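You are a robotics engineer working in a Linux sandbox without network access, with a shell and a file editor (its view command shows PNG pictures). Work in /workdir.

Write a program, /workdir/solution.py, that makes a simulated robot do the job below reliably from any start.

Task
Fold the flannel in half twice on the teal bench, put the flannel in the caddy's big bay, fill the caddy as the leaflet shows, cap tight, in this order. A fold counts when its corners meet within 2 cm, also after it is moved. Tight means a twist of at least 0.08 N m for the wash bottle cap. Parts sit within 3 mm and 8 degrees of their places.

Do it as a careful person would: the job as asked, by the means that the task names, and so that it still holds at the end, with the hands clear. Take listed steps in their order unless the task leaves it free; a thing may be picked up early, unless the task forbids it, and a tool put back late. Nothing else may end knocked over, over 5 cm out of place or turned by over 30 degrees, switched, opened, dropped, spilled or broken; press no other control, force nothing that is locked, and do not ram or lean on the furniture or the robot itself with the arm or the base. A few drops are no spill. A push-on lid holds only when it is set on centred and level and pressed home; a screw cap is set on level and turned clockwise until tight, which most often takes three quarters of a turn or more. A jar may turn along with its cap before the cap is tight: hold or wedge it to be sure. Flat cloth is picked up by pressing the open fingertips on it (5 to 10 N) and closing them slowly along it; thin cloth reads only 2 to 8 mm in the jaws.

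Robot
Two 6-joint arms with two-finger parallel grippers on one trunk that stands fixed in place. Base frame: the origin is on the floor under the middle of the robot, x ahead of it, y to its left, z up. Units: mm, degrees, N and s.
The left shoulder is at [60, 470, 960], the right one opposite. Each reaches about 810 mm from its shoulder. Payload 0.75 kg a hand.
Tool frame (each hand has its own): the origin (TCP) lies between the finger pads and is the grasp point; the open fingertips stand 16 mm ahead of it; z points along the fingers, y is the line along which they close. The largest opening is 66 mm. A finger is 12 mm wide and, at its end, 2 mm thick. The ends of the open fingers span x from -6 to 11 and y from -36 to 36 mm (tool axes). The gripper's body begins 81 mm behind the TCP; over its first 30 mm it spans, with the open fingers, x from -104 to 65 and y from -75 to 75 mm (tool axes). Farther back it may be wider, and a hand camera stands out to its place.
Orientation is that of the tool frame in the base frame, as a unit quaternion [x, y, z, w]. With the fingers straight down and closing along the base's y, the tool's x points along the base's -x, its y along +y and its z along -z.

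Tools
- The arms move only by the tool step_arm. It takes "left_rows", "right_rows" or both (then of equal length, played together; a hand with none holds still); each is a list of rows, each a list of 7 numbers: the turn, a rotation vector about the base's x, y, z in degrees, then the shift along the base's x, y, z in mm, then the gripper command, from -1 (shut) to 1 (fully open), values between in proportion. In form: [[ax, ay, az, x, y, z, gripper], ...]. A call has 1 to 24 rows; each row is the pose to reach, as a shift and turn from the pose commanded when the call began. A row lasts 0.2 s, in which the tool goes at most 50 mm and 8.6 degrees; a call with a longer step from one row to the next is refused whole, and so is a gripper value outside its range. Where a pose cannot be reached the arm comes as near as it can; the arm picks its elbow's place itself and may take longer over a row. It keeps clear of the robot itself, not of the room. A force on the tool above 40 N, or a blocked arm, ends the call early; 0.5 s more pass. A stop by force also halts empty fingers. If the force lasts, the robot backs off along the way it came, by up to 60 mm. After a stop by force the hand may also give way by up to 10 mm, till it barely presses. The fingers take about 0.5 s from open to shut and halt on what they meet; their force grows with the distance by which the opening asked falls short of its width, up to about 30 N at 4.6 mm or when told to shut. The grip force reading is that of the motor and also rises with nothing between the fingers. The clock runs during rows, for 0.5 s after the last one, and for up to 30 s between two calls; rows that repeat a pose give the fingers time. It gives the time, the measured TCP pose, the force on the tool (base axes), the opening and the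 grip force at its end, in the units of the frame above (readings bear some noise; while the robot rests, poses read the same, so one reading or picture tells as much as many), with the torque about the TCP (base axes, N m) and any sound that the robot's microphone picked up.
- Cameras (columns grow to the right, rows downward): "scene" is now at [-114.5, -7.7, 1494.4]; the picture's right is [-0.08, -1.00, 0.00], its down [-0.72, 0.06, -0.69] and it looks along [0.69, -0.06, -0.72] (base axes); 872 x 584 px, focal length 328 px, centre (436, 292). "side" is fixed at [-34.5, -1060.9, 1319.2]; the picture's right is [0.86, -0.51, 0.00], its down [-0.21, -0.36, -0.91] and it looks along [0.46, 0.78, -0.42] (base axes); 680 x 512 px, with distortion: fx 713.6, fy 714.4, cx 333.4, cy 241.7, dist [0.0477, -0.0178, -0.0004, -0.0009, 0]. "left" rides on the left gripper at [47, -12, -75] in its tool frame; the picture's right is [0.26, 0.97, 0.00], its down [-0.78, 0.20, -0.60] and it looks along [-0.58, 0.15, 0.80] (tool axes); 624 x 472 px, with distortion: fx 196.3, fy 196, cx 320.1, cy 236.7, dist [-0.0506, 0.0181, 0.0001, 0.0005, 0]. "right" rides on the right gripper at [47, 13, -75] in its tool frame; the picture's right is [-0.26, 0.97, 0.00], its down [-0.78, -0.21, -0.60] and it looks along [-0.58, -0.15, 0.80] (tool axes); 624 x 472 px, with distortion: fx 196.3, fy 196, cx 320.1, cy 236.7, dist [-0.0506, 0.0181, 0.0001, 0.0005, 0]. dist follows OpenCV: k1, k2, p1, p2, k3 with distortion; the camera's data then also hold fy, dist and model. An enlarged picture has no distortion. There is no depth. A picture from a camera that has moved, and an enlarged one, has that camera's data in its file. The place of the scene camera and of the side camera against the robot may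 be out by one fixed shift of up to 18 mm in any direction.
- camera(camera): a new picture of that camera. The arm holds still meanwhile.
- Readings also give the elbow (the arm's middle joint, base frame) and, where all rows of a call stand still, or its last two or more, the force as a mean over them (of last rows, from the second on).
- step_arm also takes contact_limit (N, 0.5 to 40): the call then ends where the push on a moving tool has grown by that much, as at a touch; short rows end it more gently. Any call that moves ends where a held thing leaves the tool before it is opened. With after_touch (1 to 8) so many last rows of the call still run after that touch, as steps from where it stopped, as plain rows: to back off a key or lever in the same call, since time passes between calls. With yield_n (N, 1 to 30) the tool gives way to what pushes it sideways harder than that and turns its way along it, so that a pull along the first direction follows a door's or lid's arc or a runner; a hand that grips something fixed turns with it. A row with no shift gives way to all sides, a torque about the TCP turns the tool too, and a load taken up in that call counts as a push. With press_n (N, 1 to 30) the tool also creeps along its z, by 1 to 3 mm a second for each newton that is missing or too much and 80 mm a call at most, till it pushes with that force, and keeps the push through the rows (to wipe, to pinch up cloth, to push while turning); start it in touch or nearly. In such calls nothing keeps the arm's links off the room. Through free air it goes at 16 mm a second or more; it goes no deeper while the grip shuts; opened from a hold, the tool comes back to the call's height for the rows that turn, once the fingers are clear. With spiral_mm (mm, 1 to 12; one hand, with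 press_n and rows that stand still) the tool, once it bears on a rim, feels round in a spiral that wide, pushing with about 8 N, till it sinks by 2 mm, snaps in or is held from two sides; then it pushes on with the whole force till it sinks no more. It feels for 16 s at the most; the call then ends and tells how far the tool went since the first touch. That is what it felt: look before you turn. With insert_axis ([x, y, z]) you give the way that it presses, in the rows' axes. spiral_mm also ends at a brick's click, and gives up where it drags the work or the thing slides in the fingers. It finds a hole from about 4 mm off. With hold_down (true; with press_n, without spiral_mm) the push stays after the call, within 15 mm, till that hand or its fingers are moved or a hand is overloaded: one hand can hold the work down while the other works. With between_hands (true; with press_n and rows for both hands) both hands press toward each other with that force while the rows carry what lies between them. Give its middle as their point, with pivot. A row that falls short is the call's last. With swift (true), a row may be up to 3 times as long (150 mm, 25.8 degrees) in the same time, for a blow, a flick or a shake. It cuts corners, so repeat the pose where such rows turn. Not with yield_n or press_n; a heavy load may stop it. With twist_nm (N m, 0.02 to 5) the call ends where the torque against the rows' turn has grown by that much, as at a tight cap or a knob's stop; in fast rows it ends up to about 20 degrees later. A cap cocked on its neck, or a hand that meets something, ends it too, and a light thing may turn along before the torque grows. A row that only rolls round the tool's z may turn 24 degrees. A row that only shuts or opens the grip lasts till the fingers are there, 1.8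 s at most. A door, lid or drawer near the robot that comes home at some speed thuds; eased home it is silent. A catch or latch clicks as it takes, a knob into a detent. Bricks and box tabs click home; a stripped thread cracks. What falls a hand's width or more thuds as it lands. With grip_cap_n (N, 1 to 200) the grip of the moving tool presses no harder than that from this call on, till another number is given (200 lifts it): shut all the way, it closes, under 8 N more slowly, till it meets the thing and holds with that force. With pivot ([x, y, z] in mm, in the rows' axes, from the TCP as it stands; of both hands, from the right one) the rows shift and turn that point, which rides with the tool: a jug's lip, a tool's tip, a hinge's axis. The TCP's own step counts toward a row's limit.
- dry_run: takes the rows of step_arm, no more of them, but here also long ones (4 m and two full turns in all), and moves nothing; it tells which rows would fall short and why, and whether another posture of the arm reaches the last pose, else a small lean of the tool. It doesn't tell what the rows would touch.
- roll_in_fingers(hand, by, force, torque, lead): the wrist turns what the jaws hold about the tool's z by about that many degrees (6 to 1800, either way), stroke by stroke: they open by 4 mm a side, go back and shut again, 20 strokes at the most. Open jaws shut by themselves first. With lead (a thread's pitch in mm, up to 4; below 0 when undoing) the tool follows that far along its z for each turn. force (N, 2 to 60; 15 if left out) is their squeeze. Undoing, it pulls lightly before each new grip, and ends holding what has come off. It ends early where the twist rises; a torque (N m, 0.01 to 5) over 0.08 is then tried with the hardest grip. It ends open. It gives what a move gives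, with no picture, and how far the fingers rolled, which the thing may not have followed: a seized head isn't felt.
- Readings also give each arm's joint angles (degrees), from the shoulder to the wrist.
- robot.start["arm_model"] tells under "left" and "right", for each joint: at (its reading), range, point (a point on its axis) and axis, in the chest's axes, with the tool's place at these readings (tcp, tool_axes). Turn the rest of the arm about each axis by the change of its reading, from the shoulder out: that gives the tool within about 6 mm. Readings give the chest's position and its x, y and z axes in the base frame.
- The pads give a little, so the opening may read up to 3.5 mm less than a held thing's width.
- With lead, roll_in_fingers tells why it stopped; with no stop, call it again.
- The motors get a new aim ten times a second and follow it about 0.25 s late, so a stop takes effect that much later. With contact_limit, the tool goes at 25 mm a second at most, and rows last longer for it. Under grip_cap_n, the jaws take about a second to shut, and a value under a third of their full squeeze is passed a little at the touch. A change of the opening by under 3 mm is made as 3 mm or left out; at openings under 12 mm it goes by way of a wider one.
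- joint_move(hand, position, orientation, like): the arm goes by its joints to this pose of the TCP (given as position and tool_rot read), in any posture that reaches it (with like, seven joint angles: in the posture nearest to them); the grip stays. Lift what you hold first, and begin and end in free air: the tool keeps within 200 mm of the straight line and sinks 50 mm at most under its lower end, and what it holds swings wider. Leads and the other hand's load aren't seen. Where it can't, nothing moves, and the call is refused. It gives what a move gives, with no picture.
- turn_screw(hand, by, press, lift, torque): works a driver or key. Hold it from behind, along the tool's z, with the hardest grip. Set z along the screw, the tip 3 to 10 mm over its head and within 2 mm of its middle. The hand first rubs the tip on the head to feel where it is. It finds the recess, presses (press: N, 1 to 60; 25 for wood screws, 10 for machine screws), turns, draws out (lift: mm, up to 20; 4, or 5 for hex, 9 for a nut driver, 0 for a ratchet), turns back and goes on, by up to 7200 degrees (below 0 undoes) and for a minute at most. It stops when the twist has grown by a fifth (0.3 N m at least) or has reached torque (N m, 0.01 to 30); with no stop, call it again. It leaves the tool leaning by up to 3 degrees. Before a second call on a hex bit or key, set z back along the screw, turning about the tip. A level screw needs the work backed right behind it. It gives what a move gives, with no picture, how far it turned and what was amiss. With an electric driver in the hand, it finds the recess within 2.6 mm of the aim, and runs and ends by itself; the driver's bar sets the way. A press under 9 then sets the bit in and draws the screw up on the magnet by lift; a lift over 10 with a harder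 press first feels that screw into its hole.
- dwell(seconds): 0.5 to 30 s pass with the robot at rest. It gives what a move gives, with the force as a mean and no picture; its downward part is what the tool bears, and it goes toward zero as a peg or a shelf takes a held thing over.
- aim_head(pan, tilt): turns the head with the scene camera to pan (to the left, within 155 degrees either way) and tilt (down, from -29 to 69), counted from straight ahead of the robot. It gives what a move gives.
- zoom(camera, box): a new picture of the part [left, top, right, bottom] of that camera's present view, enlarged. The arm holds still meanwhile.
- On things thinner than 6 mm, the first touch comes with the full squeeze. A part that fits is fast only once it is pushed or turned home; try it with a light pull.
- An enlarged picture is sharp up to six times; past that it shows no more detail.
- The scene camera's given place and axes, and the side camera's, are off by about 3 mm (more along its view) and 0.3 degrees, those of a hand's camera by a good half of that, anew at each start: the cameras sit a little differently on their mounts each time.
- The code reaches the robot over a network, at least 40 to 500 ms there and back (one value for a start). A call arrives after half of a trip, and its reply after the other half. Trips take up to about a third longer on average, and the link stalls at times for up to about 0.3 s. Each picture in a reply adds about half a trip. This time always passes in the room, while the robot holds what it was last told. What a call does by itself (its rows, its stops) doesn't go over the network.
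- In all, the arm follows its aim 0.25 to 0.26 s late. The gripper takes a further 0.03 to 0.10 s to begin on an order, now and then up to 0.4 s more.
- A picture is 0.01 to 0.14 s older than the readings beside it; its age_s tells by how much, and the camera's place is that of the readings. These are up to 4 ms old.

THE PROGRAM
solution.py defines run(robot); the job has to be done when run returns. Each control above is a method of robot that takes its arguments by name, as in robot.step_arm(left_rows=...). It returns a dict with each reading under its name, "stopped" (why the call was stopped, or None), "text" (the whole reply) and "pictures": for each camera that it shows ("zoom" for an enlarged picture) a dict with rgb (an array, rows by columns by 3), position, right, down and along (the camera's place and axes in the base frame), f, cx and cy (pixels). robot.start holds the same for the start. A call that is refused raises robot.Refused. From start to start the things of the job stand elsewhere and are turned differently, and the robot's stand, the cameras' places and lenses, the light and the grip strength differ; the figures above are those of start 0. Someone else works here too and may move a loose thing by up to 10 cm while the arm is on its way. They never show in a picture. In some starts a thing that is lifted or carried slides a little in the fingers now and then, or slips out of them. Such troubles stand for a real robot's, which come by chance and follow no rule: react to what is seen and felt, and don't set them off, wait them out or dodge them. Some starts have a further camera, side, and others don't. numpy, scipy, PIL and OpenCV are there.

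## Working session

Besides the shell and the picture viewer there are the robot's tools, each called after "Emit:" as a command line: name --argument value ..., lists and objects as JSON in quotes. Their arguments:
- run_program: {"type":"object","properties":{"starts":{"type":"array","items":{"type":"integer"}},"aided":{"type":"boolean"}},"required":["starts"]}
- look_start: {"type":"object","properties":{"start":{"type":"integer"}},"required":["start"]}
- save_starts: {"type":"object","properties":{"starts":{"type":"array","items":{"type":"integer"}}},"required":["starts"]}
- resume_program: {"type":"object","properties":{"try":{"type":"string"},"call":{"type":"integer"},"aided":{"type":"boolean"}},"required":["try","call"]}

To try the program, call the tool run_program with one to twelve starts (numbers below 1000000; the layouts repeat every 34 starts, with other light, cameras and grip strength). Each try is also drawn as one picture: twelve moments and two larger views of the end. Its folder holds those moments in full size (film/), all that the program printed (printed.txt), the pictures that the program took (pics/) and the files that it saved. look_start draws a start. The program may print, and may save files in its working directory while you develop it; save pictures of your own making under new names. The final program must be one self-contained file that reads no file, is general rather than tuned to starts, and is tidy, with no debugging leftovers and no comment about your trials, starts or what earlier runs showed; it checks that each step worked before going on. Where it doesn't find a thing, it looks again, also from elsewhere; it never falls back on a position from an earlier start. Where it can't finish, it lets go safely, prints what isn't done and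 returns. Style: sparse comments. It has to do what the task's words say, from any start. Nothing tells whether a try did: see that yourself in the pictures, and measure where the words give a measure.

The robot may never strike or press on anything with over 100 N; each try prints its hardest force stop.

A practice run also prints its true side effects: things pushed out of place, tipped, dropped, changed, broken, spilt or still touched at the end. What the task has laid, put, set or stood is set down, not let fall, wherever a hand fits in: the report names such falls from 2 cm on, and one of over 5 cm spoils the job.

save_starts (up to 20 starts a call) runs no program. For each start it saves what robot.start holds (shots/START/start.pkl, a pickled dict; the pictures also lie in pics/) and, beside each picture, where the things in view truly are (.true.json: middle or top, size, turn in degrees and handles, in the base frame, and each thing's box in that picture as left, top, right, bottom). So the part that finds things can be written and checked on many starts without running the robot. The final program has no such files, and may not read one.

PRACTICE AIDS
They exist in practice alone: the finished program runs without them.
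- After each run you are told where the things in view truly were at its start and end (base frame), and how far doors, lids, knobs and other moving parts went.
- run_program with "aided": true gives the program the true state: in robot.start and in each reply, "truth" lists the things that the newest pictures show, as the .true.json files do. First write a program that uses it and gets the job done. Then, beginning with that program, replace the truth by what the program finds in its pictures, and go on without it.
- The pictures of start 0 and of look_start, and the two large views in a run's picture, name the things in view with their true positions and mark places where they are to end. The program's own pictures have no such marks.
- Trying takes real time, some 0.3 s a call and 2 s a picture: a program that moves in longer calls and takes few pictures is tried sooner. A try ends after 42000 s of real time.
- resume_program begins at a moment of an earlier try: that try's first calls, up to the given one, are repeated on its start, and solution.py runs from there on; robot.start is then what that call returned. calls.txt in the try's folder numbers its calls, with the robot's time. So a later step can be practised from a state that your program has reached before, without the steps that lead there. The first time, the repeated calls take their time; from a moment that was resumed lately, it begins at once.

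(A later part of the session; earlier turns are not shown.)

```bash
cd /workdir; cat src/f_flannel.py src/q_fold.py src/y_job.py; cat exp/f1.py; cat dev/harness.py
```

```text
# ---------------------------------------------------------------- seeing the flannel

HALF = 151.5
SQUARE = np.array([[-1, 1, 0], [-1, -1, 0], [1, -1, 0], [1, 1, 0]], float)


def redness(view):
    way, strength, _ = tones(view)
    return strength * np.cos(way * DEG)


def cream(view, near):
    """How much each pixel looks like one of the flannel's cream lines."""
    way, _, light = tones(view)
    red, ridge = redness(view), light - cv2.GaussianBlur(light, (0, 0), 7 * view.scale(near))
    return (np.clip(np.minimum(red - 0.24, 0.66 - red) / 0.08, 0, 1) * np.clip(ridge / 0.12, 0, 1)
            * (way < -12) * ~view.hidden).astype(np.float32)


def flannel_points(view, low, high, height, least=0.45, step=1.0):
    """The points of the bench's plan that the flannel covers within these bounds."""
    plan = Plan(low, high, step)
    red, valid = plan.warp(view, BENCH + height, redness(view))
    labels, count = ndimage.label(closed(ndimage.binary_opening((red > least) & valid), 7 / step))
    sizes = np.bincount(labels.ravel())[1:]
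    points = plan.xy[labels == sizes.argmax() + 1] if count else np.zeros((0, 2))
    return np.c_[points, np.full(len(points), BENCH)]


class Outline:
    """The flannel's outline: its pose, half sizes, and corners from near left round by near right."""

    def __init__(self, points, yaw=0.0):
        middle, size, turn = cv2.minAreaRect(points[:, :2].astype(np.float32))
        self.T = flat_pose(*middle, yaw + wrap(turn - yaw, 90))
        local = apply(inv(self.T), points)
        self.points, self.half = points, np.ptp(local, axis=0) / 2
        self.corners = points[(local @ SQUARE.T).argmax(0)]
        near_left, near_right, far_right, far_left = self.corners
        way = far_left + far_right - near_left - near_right + np.cross(near_left + far_left - near_right - far_right, UP)
        self.T = flat_pose(*self.corners.mean(0)[:2], heading(way))

    @property
    def yaw(self):
        return heading(self.T[:3, 0])

    def measures(self, along, across, within):
        return np.abs(2 * self.half[:2] - (along, across)).max() < within


def corner_in(view, guess, ahead, inward, height):
    """Where the near edge and a side edge meet, going by their first centimetres; None if that does not show."""
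    points = flannel_points(view, guess - 70, guess + 70, height, step=0.7)
    if len(points) < 1000:
        return None
    a, b = points @ ahead, points @ inward
    tip = (a + b).argmin()
    near, side = a[np.abs(b - b[tip] - 14) < 6].min(), b[np.abs(a - a[tip] - 18) < 10].min()
    corner = ahead * near + inward * side + UP * BENCH
    beside = corner + UP * height + np.array([14 * inward - 4 * ahead, 18 * ahead - 4 * inward])
    return corner if norm(corner - guess) < 30 and view.sees(view.project(beside)).all() else None


class Pattern:
    """The open flannel's corners and cream lines in its own frame. They show where a layer lies, either side up."""

    def __init__(self, view, outline):
        self.T = outline.T
        plan = Plan(outline.corners.min(0), outline.corners.max(0), 2.5)
        lines = plan.xy[plan.warp(view, BENCH + 2, cream(view, outline.T[:3, 3]))[0] > 0.6]
        self.corners = apply(inv(self.T), outline.corners)
        self.lines = apply(inv(self.T), np.c_[lines, np.full(len(lines), BENCH)])
        across = apply(inv(self.T), outline.points)
        across = across[np.abs(across[:, 0]) < 8, 1]
        self.middles = np.array([[0, across.max(), 0], [0, across.min(), 0]])

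    def find(self, view, guess, low, high, reach=22.0):
        """The pose, near guess, of the flat patch between these bounds, and how much of its lines shows there."""
        patch = self.lines[((self.lines[:, :2] > low) & (self.lines[:, :2] < high)).all(1)]
        points = apply(guess, patch[::len(patch) // 400 + 1])
        middle = points.mean(0)
        like = cv2.GaussianBlur(cream(view, middle), (0, 0), 1.5 * view.scale(middle))
        best, step = np.zeros(3), vec(reach, reach, 8 * DEG)
        for count in (6, 2, 2, 2, 2):
            step = step / count
            draws = best + lattice((-count,) * 3, (count,) * 3, 1) * step
            turned = (points - middle)[:, :2] @ (1, 1j) * np.exp(1j * draws[:, 2:]) + draws[:, :2] @ [[1], [1j]]
            pixels = view.project(middle + np.stack([turned.real, turned.imag, np.zeros(turned.shape)], -1))
            scores = (view.pick(like, pixels) * view.sees(pixels, 0)).mean(1)
            best = draws[scores.argmax()]
        return pose(middle + np.r_[best[:2], 0], rot(UP * best[2])) @ pose(-middle) @ guess, float(scores.max())
# ---------------------------------------------------------------- folding

TURNED_OVER = pose(R=np.diag([-1.0, 1.0, -1.0]))
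TURNED_ROUND = pose(R=np.diag([-1.0, -1.0, 1.0]))


def tip_pose(arm, p, yaw=0.0, width=0.0, lean=10.0, dip=0.0):
    """The hand turned to the other one, jaws along yaw, its nearer fingertip at p (z from the bench).
    It leans further, and then tips forward, as far as its reach demands."""
    side = np.sign(arm.shoulder[1])
    most = max(lean, 45 if side > 0 else 32)
    for total in np.arange(lean, most + 45):
        over = min(total, most)
        R = rot(np.cross(toward(yaw), UP) * (dip + total - over) * DEG) @ hand_pose(p, yaw - 90 * side, over)[:3, :3]
        T = pose(p + UP * (BENCH + 6 * np.sin(over * DEG)), R) @ pose((-4, side * width / 2, -TIP))
        if arm.stretch(T) < -8:
            break
    return T


def above(p, height):
    return vec(p[0], p[1], height)


class Folding(Parts):
    """Folds the flannel with both hands, always from its near edge to its far one, in a lane beside the caddy."""

    def __init__(self, robot):
        super().__init__(robot)
        self.pattern = self.hold = None

    @property
    def hands(self):
        return self.left, self.right

    @property
    def lane(self):
        """The near edge before a fold, the far edge after it, and the right edge."""
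        x, y = self.caddy[:2, 3]
        return max(280, x - 155), max(430, x - 20), y + 143

    def flannel(self, height):
        """With the hands out of the way: a view of the flannel on the bench, and its outline."""
        for arm in self.hands:
            self.park(arm)
        low, high = self.caddy[:3, 3] + vec(-240, 60, 0), self.caddy[:3, 3] + vec(260, 650, 0)
        view = self.scene(box_corners(low, high))
        view.hide(apply(self.caddy, box_corners((-165, -103, 0), (165, 103, RIM))), 2)
        points = flannel_points(view, low, high, height)
        if len(points) < 8000:
            raise Trouble("the flannel was not found")
        outline = Outline(points)
        note('outline', outline.corners[:, :2].round().tolist(), 2 * outline.half[:2], outline.yaw); cloth_note(self, view, 'flannel')  #dev
        return view, outline

    # Two hands on the cloth

    def poses(self, points, yaw=0.0, **shape):
        """Poses for the hands at these points; close together they lean apart."""
        poses = {arm: tip_pose(arm, p, yaw, **shape) for arm, p in points.items()}
        if len(points) == 2 and norm(points[self.left] - points[self.right]) < 240:
            lean = np.degrees(np.arcsin(poses[self.right][:3, 2] @ toward(yaw + 90)))
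            poses[self.left] = tip_pose(self.left, points[self.left], yaw, **{**shape, "lean": 54 - lean})
        return poses

    def move(self, stops, speed, yaw=0.0, trim=False, **shape):
        poses = [self.poses(points, yaw, **shape) for points in stops]
        go({arm: [P[arm] for P in poses] for arm in stops[0]}, speed=speed, width=shape.get("width"), trim=trim)

    def hover(self, points, yaw=0.0, **shape):
        for arm, T in self.poses(points, yaw, **shape).items():
            self.travel(T, arm=arm, width=shape.get("width", 0))

    def press(self, arms, drop, force):
        """Lowers the hands by drop, and on until each is held up by so much that it presses with about this force."""
        need = {arm: max(2.8, force * norm((arm.aim[:3, 3] - arm.shoulder)[:2]) ** 2 / 336000) for arm in arms}
        lack = {arm: drop + need[arm] for arm in arms}
        before = {arm: arm.value('wrist_force') for arm in arms}  #dev
        for _ in range(4):
            go({arm: [shifted(arm.aim, -UP * lack[arm])] for arm in arms}, speed=30)
            lack = {arm: max(0, need[arm] - arm.T[2, 3] + arm.aim[2, 3]) for arm in arms}
            note('  press', [(a.side, '%.1f need %.1f lack %.1f f %.1f' % (tip_height(a), need[a], lack[a], (a.value('wrist_force') - before[a])[2])) for a in arms])  #dev
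            if all(lack[arm] < 0.3 * need[arm] for arm in arms):
                break

    def slide(self, outline, end, spots):
        """Drags the flannel to this pose under the shut fingertips, set on these spots of it."""
        def least(T):
            return apply(T, SQUARE * outline.half).min(0) * vec(1, 1, 0)

        change = gap(end, outline.T)
        bound = np.minimum(least(outline.T), least(end))
        path = [nudged(outline.T, change * s) for s in np.linspace(0, 1, int(norm(change * vec(1, 1, 0, 0, 0, 190)) / 25) + 2)]
        path = [shifted(T, np.maximum(bound - least(T), 0)) for T in path]

        def at(T, heights):
            return {arm: above(apply(T, spot), heights[arm]) for arm, spot in spots.items()}

        self.hover(at(path[0], dict.fromkeys(spots, 40)))
        self.move([at(path[0], dict.fromkeys(spots, 10))], 80)
        ready = {arm: arm.aim[2, 3] for arm in spots}
        self.press(spots, 10, 4)
        depths = {arm: 10 + arm.aim[2, 3] - ready[arm] for arm in spots}
        self.move([at(T, depths) for T in path[1:]], 70)
        note('  slid', [(a.side, a.value('wrist_force')) for a in spots])  #dev
        self.move([at(path[-1], dict.fromkeys(spots, 50))], 80)

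    def line_up(self):
        """Brings the open flannel square into the lane."""
        near, _, edge = self.lane
        end = flat_pose(near + HALF, edge + HALF)
        for _ in range(4):
            view, outline = self.flannel(2)
            if not outline.measures(2 * HALF + 10, 2 * HALF + 6, 20):
                raise Trouble("the flannel does not lie open and flat")
            self.pattern = Pattern(view, outline)
            miss = gap(outline.T, end)
            if -10 < miss[0] < 60 and -10 < miss[1] < 15 and abs(miss[5]) < 4 * DEG:
                break
            spots = {self.left: vec(70, 125, 0), self.right: vec(-105, -130, 0)}
            if self.right.stretch(tip_pose(self.right, above(apply(outline.T, spots[self.right]), 0), lean=44)) > -8:
                self.slide(outline, shifted(outline.T, -miss[:3]), {self.left: vec(0, -60, 0)})
            else:
                self.slide(outline, end, spots)
        return outline

    def pinch(self, outline, layers):
        """Pinches up the near edge by its two corners. Returns how far in from the sides the hands hold it."""
        width, yaw = 33 + 3.3 * layers, outline.yaw
        ahead, inset = toward(yaw), (9 if layers == 1 else 14)
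        inward = {self.left: toward(yaw - 90), self.right: toward(yaw + 90)}
        corners = dict(zip(self.hands, outline.corners))

        def at(height, forward=0.0):
            return {arm: above(corners[arm] + inset * inward[arm] + (forward - 5.5) * ahead, height) for arm in self.hands}

        self.hover(at(40), yaw, width=width, dip=4)
        for arm in self.hands:
            view = arm.look(widened(corners[arm][None], 55))
            seen = corner_in(view, corners[arm], ahead, inward[arm], 1.5 * layers)
            note('  corner', arm.side, None if seen is None else seen - corners[arm]); keep_view(view, what='corner', guess=corners[arm], seen=seen)  #dev
            corners[arm] = corners[arm] if seen is None else seen
        self.move([at(7 + layers)], 60, yaw, trim=True, width=width, dip=4)
        self.press(self.hands, 7 + layers, 4 if layers == 1 else 7)
        note('  tips', [(a.side, apply(a.T, (4, -np.sign(a.shoulder[1]) * width / 2, TIP)) - at(BENCH)[a]) for a in self.hands])  #dev
        set_widths(self.hands, 0, 3)
        self.hold = norm(at(0)[self.left] - at(0)[self.right])
        self.move([at(35, width / 2 + 8)], 60, yaw)
        note('  pinched', self.left.width, self.right.width)  #dev
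        for arm in self.hands: keep_view(arm.look(widened(corners[arm][None], 70)), what='lifted', guess=corners[arm])  #dev
        if min(arm.width for arm in self.hands) < 1.2:
            raise Trouble("the flannel was not caught")
        return inset

    def apart(self, middle, yaw=0.0):
        return {arm: middle + side * toward(yaw + 90) * self.hold / 2 for arm, side in zip(self.hands, (1, -1))}

    def fold(self, outline, layers, under, over):
        """Lays the near edge on the far one. under and over: for the part that stays and the one that is turned,
        its pose (of the pattern) if all were exact, the bounds of a patch on it, and its left and right ends."""
        pattern, (_, far, edge) = self.pattern, self.lane
        self.pinch(outline, layers)
        track, low = edge + outline.half[1] - 3, 7 + 4 * layers
        self.move([self.apart(vec(far - back, track, height)) for back, height in ((170, 85), (220, 100))], 90)
        self.move([self.apart(vec(far - 130, track, 92))], 80)
        place = flat_pose(far - HALF, track, 0, BENCH + 2 * layers)
        view = self.scene(apply(place, SQUARE * (outline.half + 40)))
        T, score = pattern.find(view, place @ under[0], *under[1])
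        marks, place = apply(T, under[2]), T @ inv(under[0])
        note('  under', score, marks[:, :2].round(1).tolist()); cloth_note(self, view, 'under', T=T)  #dev
        for arm, p in zip(self.hands, marks): keep_view(arm.look(widened((p - (40, 0, 0))[None], 70)), what='far', guess=p)  #dev
        yaw, goal = heading(marks[0] - marks[1]) - 90, marks.mean(0)
        stops = [self.apart(above(goal - toward(yaw) * back, height), yaw) for back, height in ((85, 55), (62, 26), (54, low))]
        self.move(stops, 70, yaw)
        points, T = stops[-1], shifted(place, UP * 3 * layers - 15 * toward(yaw)) @ over[0]
        for _ in range(3):
            view = self.scene(apply(place, SQUARE * (outline.half + 40)))
            T, score = pattern.find(view, T, *over[1])
            misses = (marks - apply(T, over[2])) * vec(1, 1, 0)
            note('  over', score, apply(T, over[2])[:, :2].round(1).tolist(), misses[:, :2].round(1).tolist()); cloth_note(self, view, 'over', T=T)  #dev
            if np.abs(misses).max() < 2.5 or _ == 2:
                break
            points = {arm: points[arm] + toward(yaw) * (miss @ toward(yaw)) + toward(yaw + 90) * (misses.mean(0) @ toward(yaw + 90))
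                      for arm, miss in zip(self.hands, misses)}
            T = shifted(T, misses.mean(0))
            self.move([points], 40, yaw)
        for arm in self.hands: keep_view(arm.look(), what='over')  #dev
        checkpoint(self, 'over%d' % layers)  #dev
        self.unroll(points, yaw)
        ends = {arm: points[arm] + toward(yaw) * ((mark - points[arm]) @ toward(yaw) - 7) for arm, mark in zip(self.hands, marks)}
        self.move([ends], 50, yaw, width=44, dip=8)
        self.press(self.hands, low - layers, 4)
        self.move([{arm: above(p, 50) for arm, p in ends.items()}], 80, yaw, width=44, dip=8)
        return T

    def unroll(self, points, yaw):
        """Opens the jaws forward from where the nearer fingers are, so that the pinched edge unrolls."""
        widths = vec(12, 22, 34, 50)
        poses = [self.poses(points, yaw, width=width) for width in widths]
        play({arm: (arm.commands([P[arm] for P in poses]), arm.grip_for(widths)) for arm in self.hands})

    def first_fold(self):
        outline, corners = self.line_up(), self.pattern.corners
        checkpoint(self, 'lined')  #dev
        self.fold(outline, 1, (np.eye(4), ((40, -200), (200, 200)), corners[[3, 2]]),
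                  (TURNED_OVER, ((-85, -200), (-15, 200)), corners[[0, 1]]))
        checkpoint(self, 'fold1')  #dev

    def turn(self):
        near, _, edge = self.lane
        view, outline = self.flannel(5)
        self.slide(outline, flat_pose(near + HALF, edge + HALF / 2, -90), {self.left: vec(-52, 130, 0), self.right: vec(55, -130, 0)})
        checkpoint(self, 'turned')  #dev

    def second_fold(self):
        view, outline = self.flannel(5)
        corners, middles = self.pattern.corners, self.pattern.middles
        top = pose((0, HALF / 2, 0)) @ flat_pose(0, 0, -90, 0) @ TURNED_OVER
        self.fold(outline, 2, (top, ((-200, 40), (-15, 200)), np.array([middles[0], corners[0]])),
                  (top @ TURNED_ROUND, ((15, -85), (200, -15)), np.array([middles[1], corners[2]])))
        checkpoint(self, 'fold2')  #dev

    def lay_in_bay(self):
        view, outline = self.flannel(8)
        self.pinch(outline, 4)
        start, bay = above(outline.T[:3, 3], 0), above(apply(self.caddy, BAY), 0)
        while self.left.stretch(tip_pose(self.left, self.apart(bay + vec(72, 0, 135))[self.left])) > -8:
            bay += vec(-2, 6, 0)
        self.move([self.apart(p) for p in (start + vec(20, 0, 110), start + vec(60, 0, 165), bay + vec(66, 0, 165))], 100)
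        cloth_note(self, self.scene(box_corners(bay - 200 + BENCH * UP, bay + 200 + BENCH * UP)), 'carry')  #dev
        self.move([self.apart(bay + vec(x, 0, height)) for x, height in ((72, 135), (40, 90), (-10, 50), (-45, 28))], 70)
        set_widths(self.hands, 20)
        set_widths(self.hands, 44)
        self.move([self.apart(bay + vec(-67, 0, 90))], 80, width=44)
        checkpoint(self, 'laid')  #dev
class Job(Folding):
    pass
def experiment(job):
    job.first_fold(); job.turn(); job.second_fold(); job.lay_in_bay()
    for arm in job.hands: job.park(arm)
    cloth_note(job, job.scene(apply(job.caddy, OUTLINE * 1.3)), 'end')
# ---- dev harness (never in the final file)
import pickle, time, base64, zlib, traceback
np.set_printoptions(linewidth=200, suppress=True, precision=2)
_NOTES = []
class Logged:
    def __init__(s, robot, first=0):
        s._r = robot; s.n = first; s.start = robot.start; s.Refused = robot.Refused; s.log = [(first, 'start', {}, s._slim(robot.start))]
        s.truth = {}; s._truth(robot.start); s.clock = robot.start.get('clock', 0)
    def _truth(s, r):
        t = r.get('truth')
        if t: s.last_truth = t
    def _slim(s, r):
        r = dict(r); r['pictures'] = {k: {a: b for a, b in p.items() if a != 'rgb'} for k, p in (r.get('pictures') or {}).items()}
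        return r
    def __getattr__(s, name):
        f = getattr(s._r, name)
        def call(**kw):
            r = f(**kw); s.n += 1; s.log.append((s.n, name, kw, s._slim(r))); s._truth(r); s.clock = r.get('clock', s.clock)
            if r.get('stopped'): note('STOP', r['stopped'])
            if 'ound' in r.get('text', '') and r.get('sound'): note('SOUND', r.get('sound'))
            return r
        return call
_ROBOT = [None]
def note(*a):
    r = _ROBOT[0]
    line = ('[%d %.0fs] ' % (r.n, r.clock) if r else '') + ' '.join(('%.2f' % x) if isinstance(x, float) else str(x) for x in a)
    _NOTES.append(line)
    if r is None: print(line)
    else:
        with open('notes.txt', 'a') as f: f.write(line + '\n')
KEPT = ('Part', 'Solid', 'Pattern')
def _plain(o):
    if isinstance(o, View): return ('__view__', {k: v for k, v in o.__dict__.items() if k not in ('rgb', 'hidden')})
    if type(o).__name__ in KEPT: return ('__obj__', type(o).__name__, _plain(o.__dict__))
    if isinstance(o, dict): return {k: _plain(v) for k, v in o.items() if k not in ('robot', 'pictures')}
    if type(o) in (list, tuple): return type(o)(_plain(v) for v in o)
    if type(o).__name__ == 'Arm': return ('__arm__', o.side)
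    return o
def checkpoint(job, name):
    if _ROBOT[0] is None: return
    st = dict(call=job.robot.n, job=_plain(job.__dict__), left=_plain(job.left.__dict__), right=_plain(job.right.__dict__))
    pickle.dump(st, open('ck_%s.pkl' % name, 'wb')); note('CHECKPOINT', name)
def restore(robot, st):
    job = Job.__new__(Job); arms = {side: Arm.__new__(Arm) for side in ('left', 'right')}
    def back(o):
        if type(o) is tuple and len(o) > 1 and isinstance(o[0], str):
            if o[0] == '__arm__': return arms[o[1]]
            if o[0] == '__view__':
                v = View.__new__(View); v.__dict__.update(o[1]); v.hidden = np.zeros(v.size[::-1].astype(int), bool); return v
            if o[0] == '__obj__':
                c = globals()[o[1]]; v = c.__new__(c); v.__dict__.update(back(o[2])); return v
        if isinstance(o, dict): return {k: back(v) for k, v in o.items()}
        if type(o) in (list, tuple): return type(o)(back(v) for v in o)
        return o
    for side, a in arms.items(): a.adrift = False; a.__dict__.update(back(st[side])); a.robot = robot
    job.__dict__.update(back(st['job'])); job.robot = robot
    job.__dict__.setdefault('area', job.caddy[:3, 3].copy())
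    job.__dict__.setdefault('leaflet', Solid(job.caddy @ pose((350, 130, 0)), 100, 200, 0, 300))
    job.__dict__.setdefault('parts', [Part(name) for name in KINDS for _ in range(2 if name == 'adapter' else 1)])
    for p in job.parts: p.__dict__.setdefault('fallen', False)
    return job
def keep(name, **things):
    pickle.dump(_plain(things), open('%s.pkl' % name, 'wb'))
def keep_view(view, **more):
    if _ROBOT[0] is None: return
    d = dict(view.__dict__); d['hidden'] = zlib.compress(np.packbits(d['hidden']).tobytes()); d['jpg'] = cv2.imencode('.png', d.pop('rgb'))[1]
    pickle.dump(dict(view=('__view__', d), truth=_ROBOT[0].__dict__.get('last_truth'), **_plain(more)), open('view_%03d.pkl' % _ROBOT[0].n, 'wb'))
def true_thing(robot, name):
    return [t for t in robot.__dict__.get('last_truth', []) if t['name'] == name]
def run(robot):
    st = pickle.loads(zlib.decompress(base64.b64decode(STATE))) if STATE else None
    robot = Logged(robot, st['call'] if st else 0); _ROBOT[0] = robot; t0 = time.time()
    try:
        experiment(restore(robot, st) if st else Job(robot))
    except Exception:
        note(traceback.format_exc()); print(traceback.format_exc()[-150:])
    note('END wall', time.time() - t0, 'cpu', time.process_time())
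    pickle.dump(robot.log, open('log.pkl', 'wb'))
def tip_height(arm):
    return min(apply(arm.T, (x, y * arm.width / 2, TIP))[2] for x in (-2, 10) for y in (-1, 1)) - BENCH
def cloth_note(job, view, what, **more):
    keep_view(view, what=what, **more)
    f = true_thing(job.robot, 'flannel'); c = true_thing(job.robot, 'record care caddy')
    if c: job.off = np.r_[job.caddy[:2, 3] - c[0]['centre'][:2], 0]
    if not f: return
    P = np.array(f[0]['own_corners']) + getattr(job, 'off', 0) - UP * BENCH
    D = np.linalg.norm(P[:, None] - P[None], axis=2)
    note('   TRUE', what, np.round(P).astype(int).tolist(), 'top', f[0]['top_z'] - BENCH, 'AB %.0f DC %.0f max %.0f' % (D[0, 3], D[1, 2], D.max()))
```

```bash
cd /workdir; cat src/m_bench.py src/p_parts.py src/e_room.py
```

```text
# ---------------------------------------------------------------- getting to know the bench

class Bench:
    """The two arms and the scene camera, brought into one frame by way of the caddy."""

    def __init__(self, robot):
        self.robot = robot
        self.left, self.right = Arm(robot, "left"), Arm(robot, "right")
        self.scene_fix = np.eye(4)
        self.caddy = self.area = self.leaflet = None

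    def scene(self, around=None):
        """A scene picture, enlarged about these points if any are given."""
        if around is None:
            view = self.wide = View(self.robot.camera(camera="scene")["pictures"]["scene"])
        else:
            self.wide.T = self.scene_fix @ self.wide.told
            view = View(self.robot.zoom(camera="scene", box=self.wide.box_about(around))["pictures"]["zoom"])
        view.T = self.scene_fix @ view.told
        return view

    def rise(self, arm, height):
        if arm.aim[2, 3] < BENCH + height - 10:
            arm.go(arm.raised(arm.aim, height))
        arm.sync()

    def park(self, arm):
        side = np.sign(arm.shoulder[1])
        target = hand_pose(arm.shoulder + vec(270, -20 * side, 80), 0)
        if norm(gap(target, arm.T)[:3]) > 40:
            self.rise(arm, 170)
            arm.swing(target)

    def find_caddy(self):
        """Finds the caddy with the scene camera; the first sight of it fixes that camera's place."""
        for arm in (self.left, self.right):
            arm.sync()
            self.park(arm)
        first = self.caddy is None
        doubt = vec(12, 12, 11, 0.35 * DEG, 0.35 * DEG, 2 * DEG) if first else vec(8, 8, 1, 0.2 * DEG, 0.2 * DEG, 2 * DEG)
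        for pan, tilt in ((-4, 49), (-4, 58), (-25, 49), (20, 49)):
            self.robot.aim_head(pan=pan, tilt=tilt)
            score, rough = spot_caddy(self.scene())
            if score < 0.25:
                continue
            fit = fit_caddy(self.scene(apply(rough, OUTLINE * 1.12)), rough, np.diag(doubt ** 2))
            note('survey', score, fit.share, fit.count, fit.T[:3, 3], rotvec_of(fit.T[:3, :3]) / DEG)  #dev
            if fit.share > (0.55 if first else 0.4):
                self.caddy = flat_pose(*fit.T[:2, 3], heading(fit.T[:3, 0]))
                if first:
                    self.scene_fix, self.area = self.caddy @ inv(fit.T), self.caddy[:3, 3].copy()
                    self.wide.T = self.scene_fix @ self.wide.told
                    self.leaflet = spot_leaflet(self.wide, self.caddy)
                return
        raise Trouble("the caddy was not found")

    def sight(self, arm, view):
        """Corrects an arm's model, and the view, by the caddy in its picture."""
        M = lever(self.caddy[:3, 3] - view.eye)
        fit = fit_caddy(view, self.caddy, M @ arm.camera_cov() @ M.T)
        camera = self.caddy @ inv(fit.T) @ view.T
        note('sight', arm.side, fit.share, fit.count, gap(camera, view.T) / vec(1, 1, 1, DEG, DEG, DEG))  #dev
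        if fit.share < 0.55 or fit.count < 120:
            return False
        M = lever(view.eye - self.caddy[:3, 3])
        arm.learn(camera, M @ np.linalg.inv(fit.info + 1e-6 * np.eye(6)) @ M.T)
        view.T = camera
        return True

    def calibrate(self, arm):
        middle = apply(self.caddy, (-30, 0, 0))
        way, far = arm.bearing(middle), norm((middle - arm.shoulder)[:2])
        good = 0
        for swing, back, height, turn, lean in ((0, 140, 190, 0, 0), (16, 170, 140, 25, 0), (-16, 60, 140, -25, 20),
                                                (0, 230, 130, 0, 25), (8, 40, 150, 45, -8), (-8, 120, 220, -10, 0)):
            p = arm.shoulder + toward(way + swing) * min(far - back, 540 + 2 * lean)
            p[2] = BENCH + height
            facing = heading(middle - p)
            arm.swing(hand_pose(p, way + np.clip(wrap(facing - way) + turn, -70, 70), lean, way + swing))
            view = arm.look()
            arm.find_fingers(view)
            good += self.sight(arm, view)
            if good == 5:
                break
        if good < 3:
            raise Trouble(f"the {arm.side} hand could not make out the caddy")
# ---------------------------------------------------------------- the parts

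PAD = vec(3.5, 0, 11)
# The ways to hold each kind: height of the pads, width, whether it is round there, squeeze, and a cost.
HOLDS = {
    "weight": [(29, 28, True, 30, 0)],
    "adapter": [(9.5, 38, True, 20, 0)],
    "stylus brush": [(27.5, 24.6, True, 15, 0)],
    "velvet brush": [(22, 34, False, 20, 0)],
    "bottle": [(48, 36, False, 15, 0), (72, 16, True, 20, 35)],
    "cap": [(9.5, 27, True, 12, 0)],
}
# The leaflet's steps: part, its place and turn in the caddy, and the height of what it has to pass over.
SEATS = [("weight", SHORT_PEG, 0, 30.5), ("adapter", TALL_PEG, 0, 42.5), ("adapter", TALL_PEG + 18 * UP, 0, 42.5),
         ("stylus brush", SOCKET, 0, 28), ("velvet brush", LONG_FRAME, 90, RIM), ("bottle", SQUARE_FRAME, 0, 28)]
CAP_ON, CAP_TRAVEL = 73.0, 6.0


class Part:
    def __init__(self, name):
        self.name, self.T, self.seat, self.fallen = name, None, None, False

    @property
    def kind(self):
        return KINDS[self.name]


class Parts(Bench):
    """Finds the loose parts and moves them with the right hand."""

    def __init__(self, robot):
        super().__init__(robot)
        self.parts = [Part(name) for name in KINDS for _ in range(2 if name == "adapter" else 1)]

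    def known(self, but=None):
        for part in self.parts:
            if part.seat is not None:
                part.T = self.caddy @ part.seat
        return [part for part in self.parts if part.T is not None and part is not but]

    def solids(self, but=None):
        room = [Solid(flat_pose(self.right.error[6] - 115, 0), 300, 700, -100, 95), self.leaflet]
        return room + caddy_solids(self.caddy) + [s for part in self.known(but) for s in part_solids(part.kind, part.T)]

    # Finding

    def take_stock(self, view, low, high):
        """Brings the places of the loose parts up to date from a view of the bench within these bounds."""
        view = copy.copy(view)
        view.hide(apply(self.caddy, box_corners((-165, -103, 0), (165, 103, RIM))), 1)
        for part in self.known():
            if part.seat is not None:
                view.hide(apply(part.T, part.kind.points), 2)
        for name, kind in KINDS.items():
            loose = [part for part in self.parts if part.name == name and part.seat is None]
            hits = spot_parts(view, kind, low, high) if loose else []
            if kind.turn < 180 and any(part.fallen for part in loose):
                hits += spot_parts(view, kind, low, high, lying=True, most=3)
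            for score, fit in sorted(hits, key=lambda hit: -hit[0] - 1.5 * hit[1].share):
                if loose and view.sees(view.project(apply(fit.T, kind.middle)), 0):
                    note('  stock', name, score, fit.share, fit.count, fit.T[:3, 3], fit.T[:3, 2])  #dev
                    part = min(loose, key=lambda part: 25 if part.T is None else norm((part.T - fit.T)[:2, 3]))
                    loose.remove(part)
                    part.T = shifted(fit.T, UP * (BENCH - apply(fit.T, kind.points)[:, 2].min()))
                    view.hide(apply(fit.T, kind.points), 2)

    def outlooks(self, near=None):
        """Views of the bench, with their bounds: from the hand about a place, from the head, then from all over."""
        arm = self.right
        low, high = self.area + vec(-220, -520, 0), self.area + vec(330, -40, 0)
        spots = [low + (high - low) * vec(a, b, 0) for a, b in ((0.6, 0.75), (0.25, 0.75), (0.25, 0.3), (0.7, 0.3))]
        for spot in ([] if near is None else [near]) + [None] + spots + [self.caddy[:3, 3]]:
            if spot is None:
                self.park(arm)
                yield self.scene(box_corners(low, high + 40 * UP)), low, high
                continue
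            way, far = arm.bearing(spot), norm((spot - arm.shoulder)[:2])
            p = arm.shoulder + toward(way) * np.clip(far + 55, 260, 570)
            self.travel(hand_pose(vec(*p[:2], BENCH + 160), way, np.clip((far - 480) / 6, 0, 40)), width=OPEN)
            yield arm.look(np.r_[ring(150, 0), ring(110, 70)] + vec(*spot[:2], BENCH)), spot - 150, spot + 150

    def search(self, wanted, near=None):
        """Looks about until these parts are found. Returns whether they are."""
        for view, low, high in self.outlooks(near):
            keep_view(view, what='search', low=low, high=high)  #dev
            self.take_stock(view, low, high)
            if all(part.T is not None for part in wanted):
                return True
        return False

    def closely(self, part, doubt, view=None):
        """The pose of a part that is about where it is thought to be, as the hand sees it; else None."""
        view = view or self.right.look(widened(apply(part.T, part.kind.box), 18 + doubt))
        for other in self.known(part):
            if norm(apply(other.T, other.kind.middle) - view.eye) < norm(apply(part.T, part.kind.middle) - view.eye):
                view.hide(apply(other.T, other.kind.points))
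        fit, score, guess = max(((*locate(view, part.kind, T, standing_doubt(part.kind, T, doubt, 2, 1.5 * doubt)), T)
                                 for T in part.kind.either_way(part.T)), key=lambda hit: hit[0].share)
        note('  closely', part.name, score, fit.share, fit.count, gap(fit.T, part.T) / vec(1, 1, 1, DEG, DEG, DEG))  #dev
        keep_view(view, what='closely', name=part.name, T=fit.T, guess=part.T)  #dev
        return as_level_as(fit.T, guess) if fit.share > 0.5 and score > np.interp(fit.share, (0.6, 0.8), (0.35, 0.1)) else None

    def in_hand(self, part, view, held):
        """The pose of the held part in the tool frame, or None if it is not seen there."""
        guess = view.tool @ held
        axes = lever(guess[:3, 3] - apply(view.tool, PAD)) @ np.kron(np.eye(2), view.tool[:3, :3])
        for doubt in ((1, 0.4, 1.5, 0.8, 1.2, 0.8), (4, 0.6, 4, 2, 8, 3)):
            fit, score = locate(view, part.kind, guess, axes @ np.diag(doubt * vec(1, 1, 1, DEG, DEG, DEG)))
            note('  in hand', part.name, score, fit.share, fit.count, gap(inv(view.tool) @ fit.T, held) / vec(1, 1, 1, DEG, DEG, DEG))  #dev
            keep_view(view, what='held', name=part.name, T=fit.T, guess=guess)  #dev
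            if fit.share > 0.58 and fit.count > 30:
                return inv(view.tool) @ fit.T
        return None

    def caddy_in(self, view):
        """The caddy's pose as this view from the hand shows it."""
        for part in self.known():
            view.hide(apply(part.T, part.kind.points), 4)
        view.hide(apply(self.caddy, box_corners((-22, -93, 10), (155, 93, 24))))
        sigma = vec(2, 2, 2, 0.3 * DEG, 0.3 * DEG, 0.5 * DEG)
        fit = fit_caddy(view, self.caddy, np.diag(sigma ** 2))
        note('  caddy', fit.share, fit.count, gap(fit.T, self.caddy) / vec(1, 1, 1, DEG, DEG, DEG))  #dev
        if fit.share < 0.55 or fit.count < 60:
            return None
        self.caddy = flat_pose(*fit.T[:2, 3], heading(fit.T[:3, 0]))
        return fit.T

    # Planning

    def awkwardness(self, T):
        """A cost of this pose for the right arm; infinite if it is out of its range."""
        arm = self.right
        roll = abs(wrap(facing_of(T) - arm.bearing(T[:3, 3])))
        stretch, bend = arm.stretch(T), arm.bend(T)
        if stretch > -3 or roll > 125 or bend > 115:
            return np.inf
        return roll / 15 + max(0, stretch + 25) / 4 + max(0, 22 - bend)

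    def grasps(self, part):
        """Ways to take a part, cheapest first: cost, tool pose in the part's frame, hold."""
        ways = []
        for hold in HOLDS[part.name]:
            height, _, is_round, _, cost = hold
            if lies(part.T):
                foot = heading(-part.T[:3, 2])
                poses = [(lean / 10, inv(part.T) @ hand_pose(apply(part.T, UP * (height + 1.5)), foot + turn, lean, foot))
                         for turn in (0, 180) for lean in (45, 38, 52, 0)]
            else:
                poses = [(abs(lean) / 2 + 2 * abs(side) + 40 * bool(side),
                          hand_pose((0, 0, height + abs(lean) / 20), facing, lean) @ pose(R=rot((side * DEG, 0, 0))))
                         for facing in range(0, 360, 15 if is_round else part.kind.turn)
                         for lean in (0, 8, 16, 23, 30, 36, 42, 48, -8, -16)
                         for side in ((0,) if is_round else (0, -10, 10, -20, 20, -30, 30))]
            ways += [(cost + more + self.awkwardness(part.T @ G @ pose(-PAD)), G @ pose(-PAD), hold) for more, G in poses]
        ways = [way for way in ways if way[0] < np.inf]
        solids = self.solids(part)
        for hold in HOLDS[part.name]:
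            chosen = [k for k, way in enumerate(ways) if way[2] is hold]
            if chosen:
                poses = [part.T @ ways[k][1] @ pose((0, 0, -back)) for k in chosen for back in (0, 25)]
                room = clearance(poses, hand_points(min(hold[1] + 18, OPEN)), solids).reshape(-1, 2).min(1)
                for k, free in zip(chosen, room):
                    ways[k] = (ways[k][0] + crowding(free), *ways[k][1:])
        return sorted((way for way in ways if way[0] < np.inf), key=lambda way: way[0])

    def placings(self, part, held, width, target):
        """The cheapest way to have the held part at this pose, or at one that looks the same: cost and pose."""
        turns = [target @ flat_pose(0, 0, yaw, 0) for yaw in range(0, 360, part.kind.turn or 15)]
        poses = [T @ inv(held) for T in turns]
        costs = [self.awkwardness(T) + self.awkwardness(shifted(T, 40 * UP)) if T[2, 2] < -0.55 else np.inf for T in poses]
        room = clearance(poses, hand_points(width + 10), self.solids(part))
        return min(((cost / 2 + crowding(free), T) for cost, free, T in zip(costs, room, turns)), key=lambda way: way[0])

    def travel(self, T, load=None, arm=None, **options):
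        """Takes a hand up, over everything and down to T. load: points of what it holds, in its frame."""
        arm = arm or self.right
        arm.sync()
        points = hand_points(arm.width) if load is None else np.r_[hand_points(arm.width), load]
        solids = self.solids() + [Solid(flat_pose(0, 0), 2000, 2000, -100, 20 if load is not None else 85)]
        for height in range(0, 260, 10):
            ends = [arm.raised(end, height) for end in (arm.aim, T)]
            way = arm.arc(*ends, 25)
            if clearance(way, points, solids).min() >= 14:
                break
        arm.go(ends[0], *arm.arc(*ends)[1:], T, **options)

    # Handling

    def pick(self, part, target, near=None):
        """Takes a part so that it can be brought to the target. Returns its pose in the hand, and the hold."""
        arm = self.right
        for _ in range(6):
            if part.T is None and not self.search([part], near):
                raise Trouble(f"the {part.name} was not found")
            ways = self.grasps(part)
            if not ways:
                raise Trouble(f"there is no way to take the {part.name}")
            cost, G, hold = min(((cost + min(self.placings(part, inv(G), hold[1], target)[0], 100), G, hold)
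                                 for cost, G, hold in ways[:25]), key=lambda way: way[0])
            note('pick', part.name, cost, 'tilt', 180 - tilt_of(G), 'facing', facing_of(part.T @ G), hold)  #dev
            opening, near = min(hold[1] + 18, OPEN), apply(part.T, part.kind.middle)
            above = max(part.kind.height - hold[0], 15 * lies(part.T)) + 14
            self.travel(part.T @ G @ pose((0, 0, -above - 30)), width=opening)
            planned, part.T = part.T, self.closely(part, 6)
            if part.T is None or norm(gap(part.T, planned) * vec(1, 1, 0, 0, 0, 40)) > 15:
                continue
            arm.go(part.T @ G @ pose((0, 0, -above)), speed=80, trim=True)
            planned, part.T = part.T, self.closely(part, 2)
            if part.T is None or norm(gap(part.T, planned)[3:]) > 0.5:
                continue
            arm.go(part.T @ G, speed=50, trim=True)
            arm.settle(part.T @ G, PAD, within=1.2, depth=1.5, turn=2.0, tries=4)
            held = inv(arm.T) @ part.T
            arm.set_width(hold[1] + 5)
            arm.set_width(0, grip_cap_n=hold[3])
            note('  gripped', arm.width, float(arm.value('grasp_force')), gap(held, inv(G))[:3])  #dev
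            if abs(arm.width - hold[1] + 1) < 4:
                return shifted(held, vec(0, -apply(held, UP * hold[0])[1], 0)), hold
            self.let_go(part, hold)
        raise Trouble(f"the {part.name} could not be picked up")

    def let_go(self, part, hold):
        arm = self.right
        arm.set_width(min(hold[1] + 9, OPEN), 2)
        arm.go(arm.aim @ pose((0, 0, -(part.kind.height - hold[0] + 25))), speed=60)

    def held_now(self, part, held, around):
        """Looks at the held part and at these points. Returns the view, and the part's pose in the hand."""
        arm = self.right
        view = arm.look(np.r_[apply(arm.T @ held, widened(part.kind.box, 8)), around])
        seen = self.in_hand(part, view, held)
        if seen is None and arm.width < 10:
            raise Stopped("the fingers hold nothing")
        held = held if seen is None else seen
        view.hide(apply(view.tool @ held, part.kind.points), 5)
        return view, held

    def insert(self, part, held, hold, seat, top):
        """Brings the held part over its seat, lowers it and lets go once it has gone in; else sets it down."""
        arm = self.right
        cost, target = self.placings(part, held, hold[1], self.caddy @ seat)
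        if cost == np.inf or not hold[2] and abs(held[1, 2]) > 0.1:
            return self.set_down(part, held, hold)
        seat = inv(self.caddy) @ target
        over = top - seat[2, 3]
        self.travel(shifted(target, UP * (over + 12)) @ inv(held), apply(held, part.kind.points[::7]), speed=130)
        for _ in range(5):
            view, held = self.held_now(part, held, apply(target, ring(80, 0)))
            caddy = self.caddy_in(view)
            if caddy is None:
                caddy = self.regain_caddy(part, held)
                self.travel(shifted(caddy @ seat, UP * (over + 12)) @ inv(held), apply(held, part.kind.points[::7]))
            target = caddy @ seat
            foot, ready = held[:3, 3], shifted(target, UP * (over + 3)) @ inv(held)
            arm.go(ready, speed=40, trim=True)
            arm.settle(ready, foot, within=1.0, depth=1.5, turn=1.2)
            if norm((apply(arm.T, foot) - target[:3, 3])[:2]) > 4:
                continue
            arm.go(shifted(target, UP * max(over - 8, -1)) @ inv(held), speed=25, trim=True)
            note('  entered', apply(arm.T, foot) - target[:3, 3], over, arm.value('wrist_force'))  #dev
            if apply(arm.T, foot)[2] - target[2, 3] < over - 4:
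                arm.go(shifted(target, -2 * UP) @ inv(held), speed=35)
                note('  down', apply(arm.T, foot) - target[:3, 3], arm.value('wrist_force'))  #dev
                if np.abs(apply(arm.T, foot) - target[:3, 3]).max() < 4:
                    part.seat = seat
                    return self.let_go(part, hold)
            arm.go(shifted(target, UP * (over + 7)) @ inv(held), speed=40)
        self.set_down(part, held, hold)

    def regain_caddy(self, part, held):
        """With a part in the hand: finds the caddy again in a wide view, or else with the scene camera."""
        view = self.right.look()
        view.hide(apply(view.tool @ held, part.kind.points), 5)
        caddy = self.caddy_in(view)
        if caddy is None:
            self.find_caddy()
        return self.caddy if caddy is None else caddy

    def set_down(self, part, held, hold):
        """Puts the held part on a free place of the bench where it is easy to take up again."""
        arm, kind, solids = self.right, part.kind, self.solids(part)
        spots = self.area + lattice((-120, -350, 0), (160, -170, 0), 20)
        room = np.min([solid.distance(spots + 10 * UP) for solid in solids], 0)
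        spot = spots[np.argmax(np.minimum(room, 90) - abs(np.linalg.norm((spots - arm.shoulder)[:, :2], axis=1) - 400) / 8)]
        rest = np.eye(4)
        if lies(arm.T @ held):
            up = (arm.T @ held)[2, :3]
            rest = kind.on_side @ pose(R=rot(UP * (180 - heading(up)) * DEG))
        turns = [flat_pose(*spot[:2], arm.bearing(spot) + yaw) @ rest for yaw in range(-180, 180, 15)]
        room = clearance([T @ inv(held) for T in turns], hand_points(hold[1] + 10), solids)
        target = turns[np.argmin([self.awkwardness(T @ inv(held)) + min(crowding(free), 500)
                                  + 15 * T[:3, 2] @ toward(arm.bearing(spot)) for T, free in zip(turns, room)])]
        note('set down', part.name, spot)  #dev
        self.travel(shifted(target, 20 * UP) @ inv(held), apply(held, kind.points[::7]), speed=130)
        held = self.held_now(part, held, ring(50, 0) + spot)[1]
        arm.go(shifted(target, 6 * UP) @ inv(held), speed=40, trim=True)
        arm.go(shifted(target, -2 * UP) @ inv(held), speed=25, trim=True)
        part.T, part.fallen = target, True
        self.let_go(part, hold)

    def seated(self, part):
        """How far over its seat the part is seen to stand; None if it is not seen there."""
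        self.known()
        view = self.right.look(np.r_[apply(part.T, part.kind.box), apply(self.caddy @ part.seat, ring(80, 0))])
        caddy = self.caddy_in(copy.copy(view))
        part.T = (self.caddy if caddy is None else caddy) @ part.seat
        planned, seen = part.T, self.closely(part, 2, view)
        if seen is None or norm((seen - planned)[:2, 3]) > 3:
            return None
        return seen[2, 3] - planned[2, 3]

    def put(self, name, seat, top):
        """Puts a part of this kind in a seat of the caddy, and sees that it is there."""
        arm, near = self.right, None
        part = min((part for part in self.parts if part.name == name and part.seat is None), key=lambda part: part.T is None)
        for _ in range(8):
            try:
                held, hold = self.pick(part, self.caddy @ seat, near)
                part.T = None
                arm.go(arm.raised(arm.aim, arm.aim[2, 3] - BENCH + 15), speed=50)
                self.insert(part, held, hold, seat, top)
            except Stopped as stop:
                note('STOPPED', name, stop)  #dev
                near, part.T, part.seat, part.fallen = apply(arm.T, PAD), None, None, True
                arm.set_width(min(HOLDS[name][0][1] + 12, OPEN))
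                arm.go(arm.aim @ pose((0, 0, -45)), speed=60)
                continue
            if part.seat is not None:
                rise = self.seated(part)
                note('SEATED', name, rise)  #dev
                if rise is not None and -6 < rise < 3.5:
                    return part
                part.seat = None
        raise Trouble(f"the {name} could not be put in its place")

    # The cap

    def about(self, cap, roll):
        middle = apply(cap.T, 8 * UP)
        return hand_pose(middle, self.right.bearing(middle) + roll) @ pose((-1.5, 0, -PAD[2]))

    def twist(self, cap, by, step):
        """Grips the cap from above and turns it clockwise. Returns whether it resisted."""
        arm, resisted = self.right, False
        turns = np.arange(by / 2, -by / 2 - 0.1, -step)
        arm.go(*(self.about(cap, turn) for turn in np.linspace(arm.roll, turns[0], 4)[1:]), width=42, speed=120)
        arm.settle(self.about(cap, turns[0]), PAD, within=1.0, depth=1.5, turn=1.2)
        arm.set_width(32)
        arm.set_width(0, grip_cap_n=17)
        try:
            if abs(arm.width - 25.5) < 3:
                arm.follow([self.about(cap, turn) for turn in turns[1:]], twist_nm=0.12)
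        except Stopped as stop:
            resisted = "torque" in str(stop)
        note('  twist', by, resisted, turns[0] - arm.roll, arm.width, arm.value('wrist_torque'), arm.value('wrist_force'))  #dev
        arm.set_width(42)
        arm.sync()
        return resisted

    def unhooked(self, cap):
        """How high the cap stands. One that is caught on a fingertip comes free as the loose jaws roll round it."""
        arm, low = self.right, cap.T
        for roll in (40, 60, 80, None):
            rise = self.seated(cap)
            if rise is not None or roll is None:
                return rise
            cap.T = low
            arm.set_width(31)
            arm.go(self.about(cap, arm.roll + roll * np.sign(0.5 - arm.roll)), speed=60)
            arm.set_width(42, 2)

    def screw_down(self, cap):
        """Turns the cap until it is down on the bottle and twice in a row resists the twist."""
        arm = self.right
        self.known()
        arm.go(hand_pose(apply(cap.T, 45 * UP), arm.facing), width=42, speed=80)
        rise, stops = self.seated(cap), 0
        for _ in range(14):
            if rise is None or stops == 2:
                break
            cap.T = shifted(cap.T, rise * UP)
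            stops = stops + 1 if self.twist(cap, *((45, 2.5) if stops else (230, 4.8))) else 0
            rise = self.unhooked(cap)
            note('CAP', rise, stops, [(t['yaw'], t['foot_top_z'][0], t['centre']) for n in ('wash bottle cap', 'record wash bottle') for t in true_thing(self.robot, n)])  #dev
        arm.go(shifted(arm.aim, 40 * UP), speed=60)
        return stops == 2 and rise is not None and rise < -CAP_TRAVEL / 2

    def fill(self):
        self.search(self.parts)
        for name, at, yaw, top in SEATS:
            bottle = self.put(name, pose(at) @ flat_pose(0, 0, yaw, 0), top)
            checkpoint(self, 'part%d' % sum(p.seat is not None for p in self.parts))  #dev
        cap = self.put("cap", bottle.seat @ pose((0, 0, CAP_ON)), FLOOR + bottle.kind.height)
        checkpoint(self, 'capon')  #dev
        if not self.screw_down(cap):
            raise Trouble("the cap is not screwed tight")


def crowding(free):
    return np.inf if free < 2.5 else max(0, 12 - free) ** 2 / 3
# ---------------------------------------------------------------- keeping clear

def lattice(low, high, step):
    axes = [np.linspace(a, b, int((b - a) / step + 1.6)) for a, b in zip(low, high)]
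    return np.stack(np.meshgrid(*axes), -1).reshape(-1, 3)


def hand_points(width):
    """Points over the fingers and over the side of the gripper's body that faces them, in the tool frame."""
    finger = np.concatenate([lattice((-2 - 0.35 * d, 0.085 * d, TIP - d), (9 + 0.27 * d, min(3 + 0.44 * d, 28), TIP - d), 8)
                             for d in (0, 5, 10, 16, 23, 31, 40, 50, 60, 72)]) + vec(0, width / 2, 0)
    return np.concatenate([finger, finger * vec(1, -1, 1), lattice((-19, -76, -90), (19, 76, -73), 16),
                           lattice((19, -27, -90), (64, 27, -70), 14), lattice((-116, -22, -125), (-40, 22, -92), 19)])


class Solid:
    """A prism on a rounded rectangle, along the z of T."""

    def __init__(self, T, a, b, low, high, rounding=0.0):
        self.back, self.core, self.span, self.rounding = inv(T), vec(a, b) - rounding, (low, high), rounding

    def distance(self, points):
        p = apply(self.back, points)
        out = np.abs(p[..., :2]) - self.core
        side = np.linalg.norm(np.maximum(out, 0), axis=-1) + np.minimum(out.max(-1), 0) - self.rounding
        over = np.maximum(self.span[0] - p[..., 2], p[..., 2] - self.span[1])
        return np.where((side > 0) & (over > 0), np.hypot(side, over), np.maximum(side, over))


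def clearance(poses, points, solids):
    """For each pose of these points, their least distance from the solids."""
    poses = np.asarray(poses)
    moved = np.einsum("nij,pj->npi", poses[:, :3, :3], points) + poses[:, None, :3, 3]
    reach = np.linalg.norm(points, axis=1).max() + 30
    least = np.full(len(poses), 30.0)
    for solid in solids:
        near = solid.distance(poses[:, :3, 3]) < reach
        if near.any():
            least[near] = np.minimum(least[near], solid.distance(moved[near]).min(1))
    return least


def caddy_solids(caddy):
    solids = [Solid(caddy @ pose((low + high) / 2 * vec(1, 1, 0)), *(high - low)[:2] / 2, -20, high[2])
              for low, high in SOLIDS]
    return solids + [Solid(caddy @ pose(at * vec(1, 1, 0)), radius, radius, 0, top, radius)
                     for at, radius, top in ((SHORT_PEG, 3.5, 31), (TALL_PEG, 3.5, 43), (SOCKET, 11.5, 28))]


def part_solids(kind, T):
    solids = []
    for piece in kind.pieces:
        a, b = piece[:, :2].max(0)
        solids.append(Solid(T, a, b, piece[:, 2].min(), piece[:, 2].max(), a if abs(piece[:, :2]).sum(1).max() < 1.5 * a
                            and abs(a - b) < 1 else 2))
    return solids


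def spot_leaflet(view, caddy):
    """The leaflet that leans behind the caddy, as a solid; if it does not show, all the room that it may take."""
    plan = Plan(caddy[:2, 3] + (170, -300), caddy[:2, 3] + (400, 300), 3.0)
    _, strength, light = (plan.warp(view, BENCH, tone)[0] for tone in tones(view))
    white = ndimage.binary_opening(closed((light > 0) & (strength > 0.12) & (strength < 0.45), 2), iterations=2)
    labels, count = ndimage.label(white)
    sizes = ndimage.sum(white, labels, range(count + 1))
    if sizes.max() < 1000:
        return Solid(caddy @ pose((330, 130, 0)), 100, 260, 0, 300)
    points = plan.xy[labels == sizes.argmax()]
    foot = np.array([points[points[:, 1] == y].min(0) for y in np.unique(points[:, 1])])
    lines = [(np.sum(np.abs(foot @ toward(yaw)[:2] - near) < 4), yaw, near) for yaw in range(-20, 21)
             for near in [np.percentile(foot @ toward(yaw)[:2], 15) + 1]]
    _, yaw, near = max(lines)
    turn = flat_pose(0, 0, yaw)
    local = points @ turn[:2, :2]
    end = local[local[:, 0] < near + 20, 1].min()
    return Solid(turn @ pose((near - 3, end + 210, 0), rot((0, 27 * DEG, 0))) @ pose((90, 0, 0)), 90, 214, 0, 310)
```

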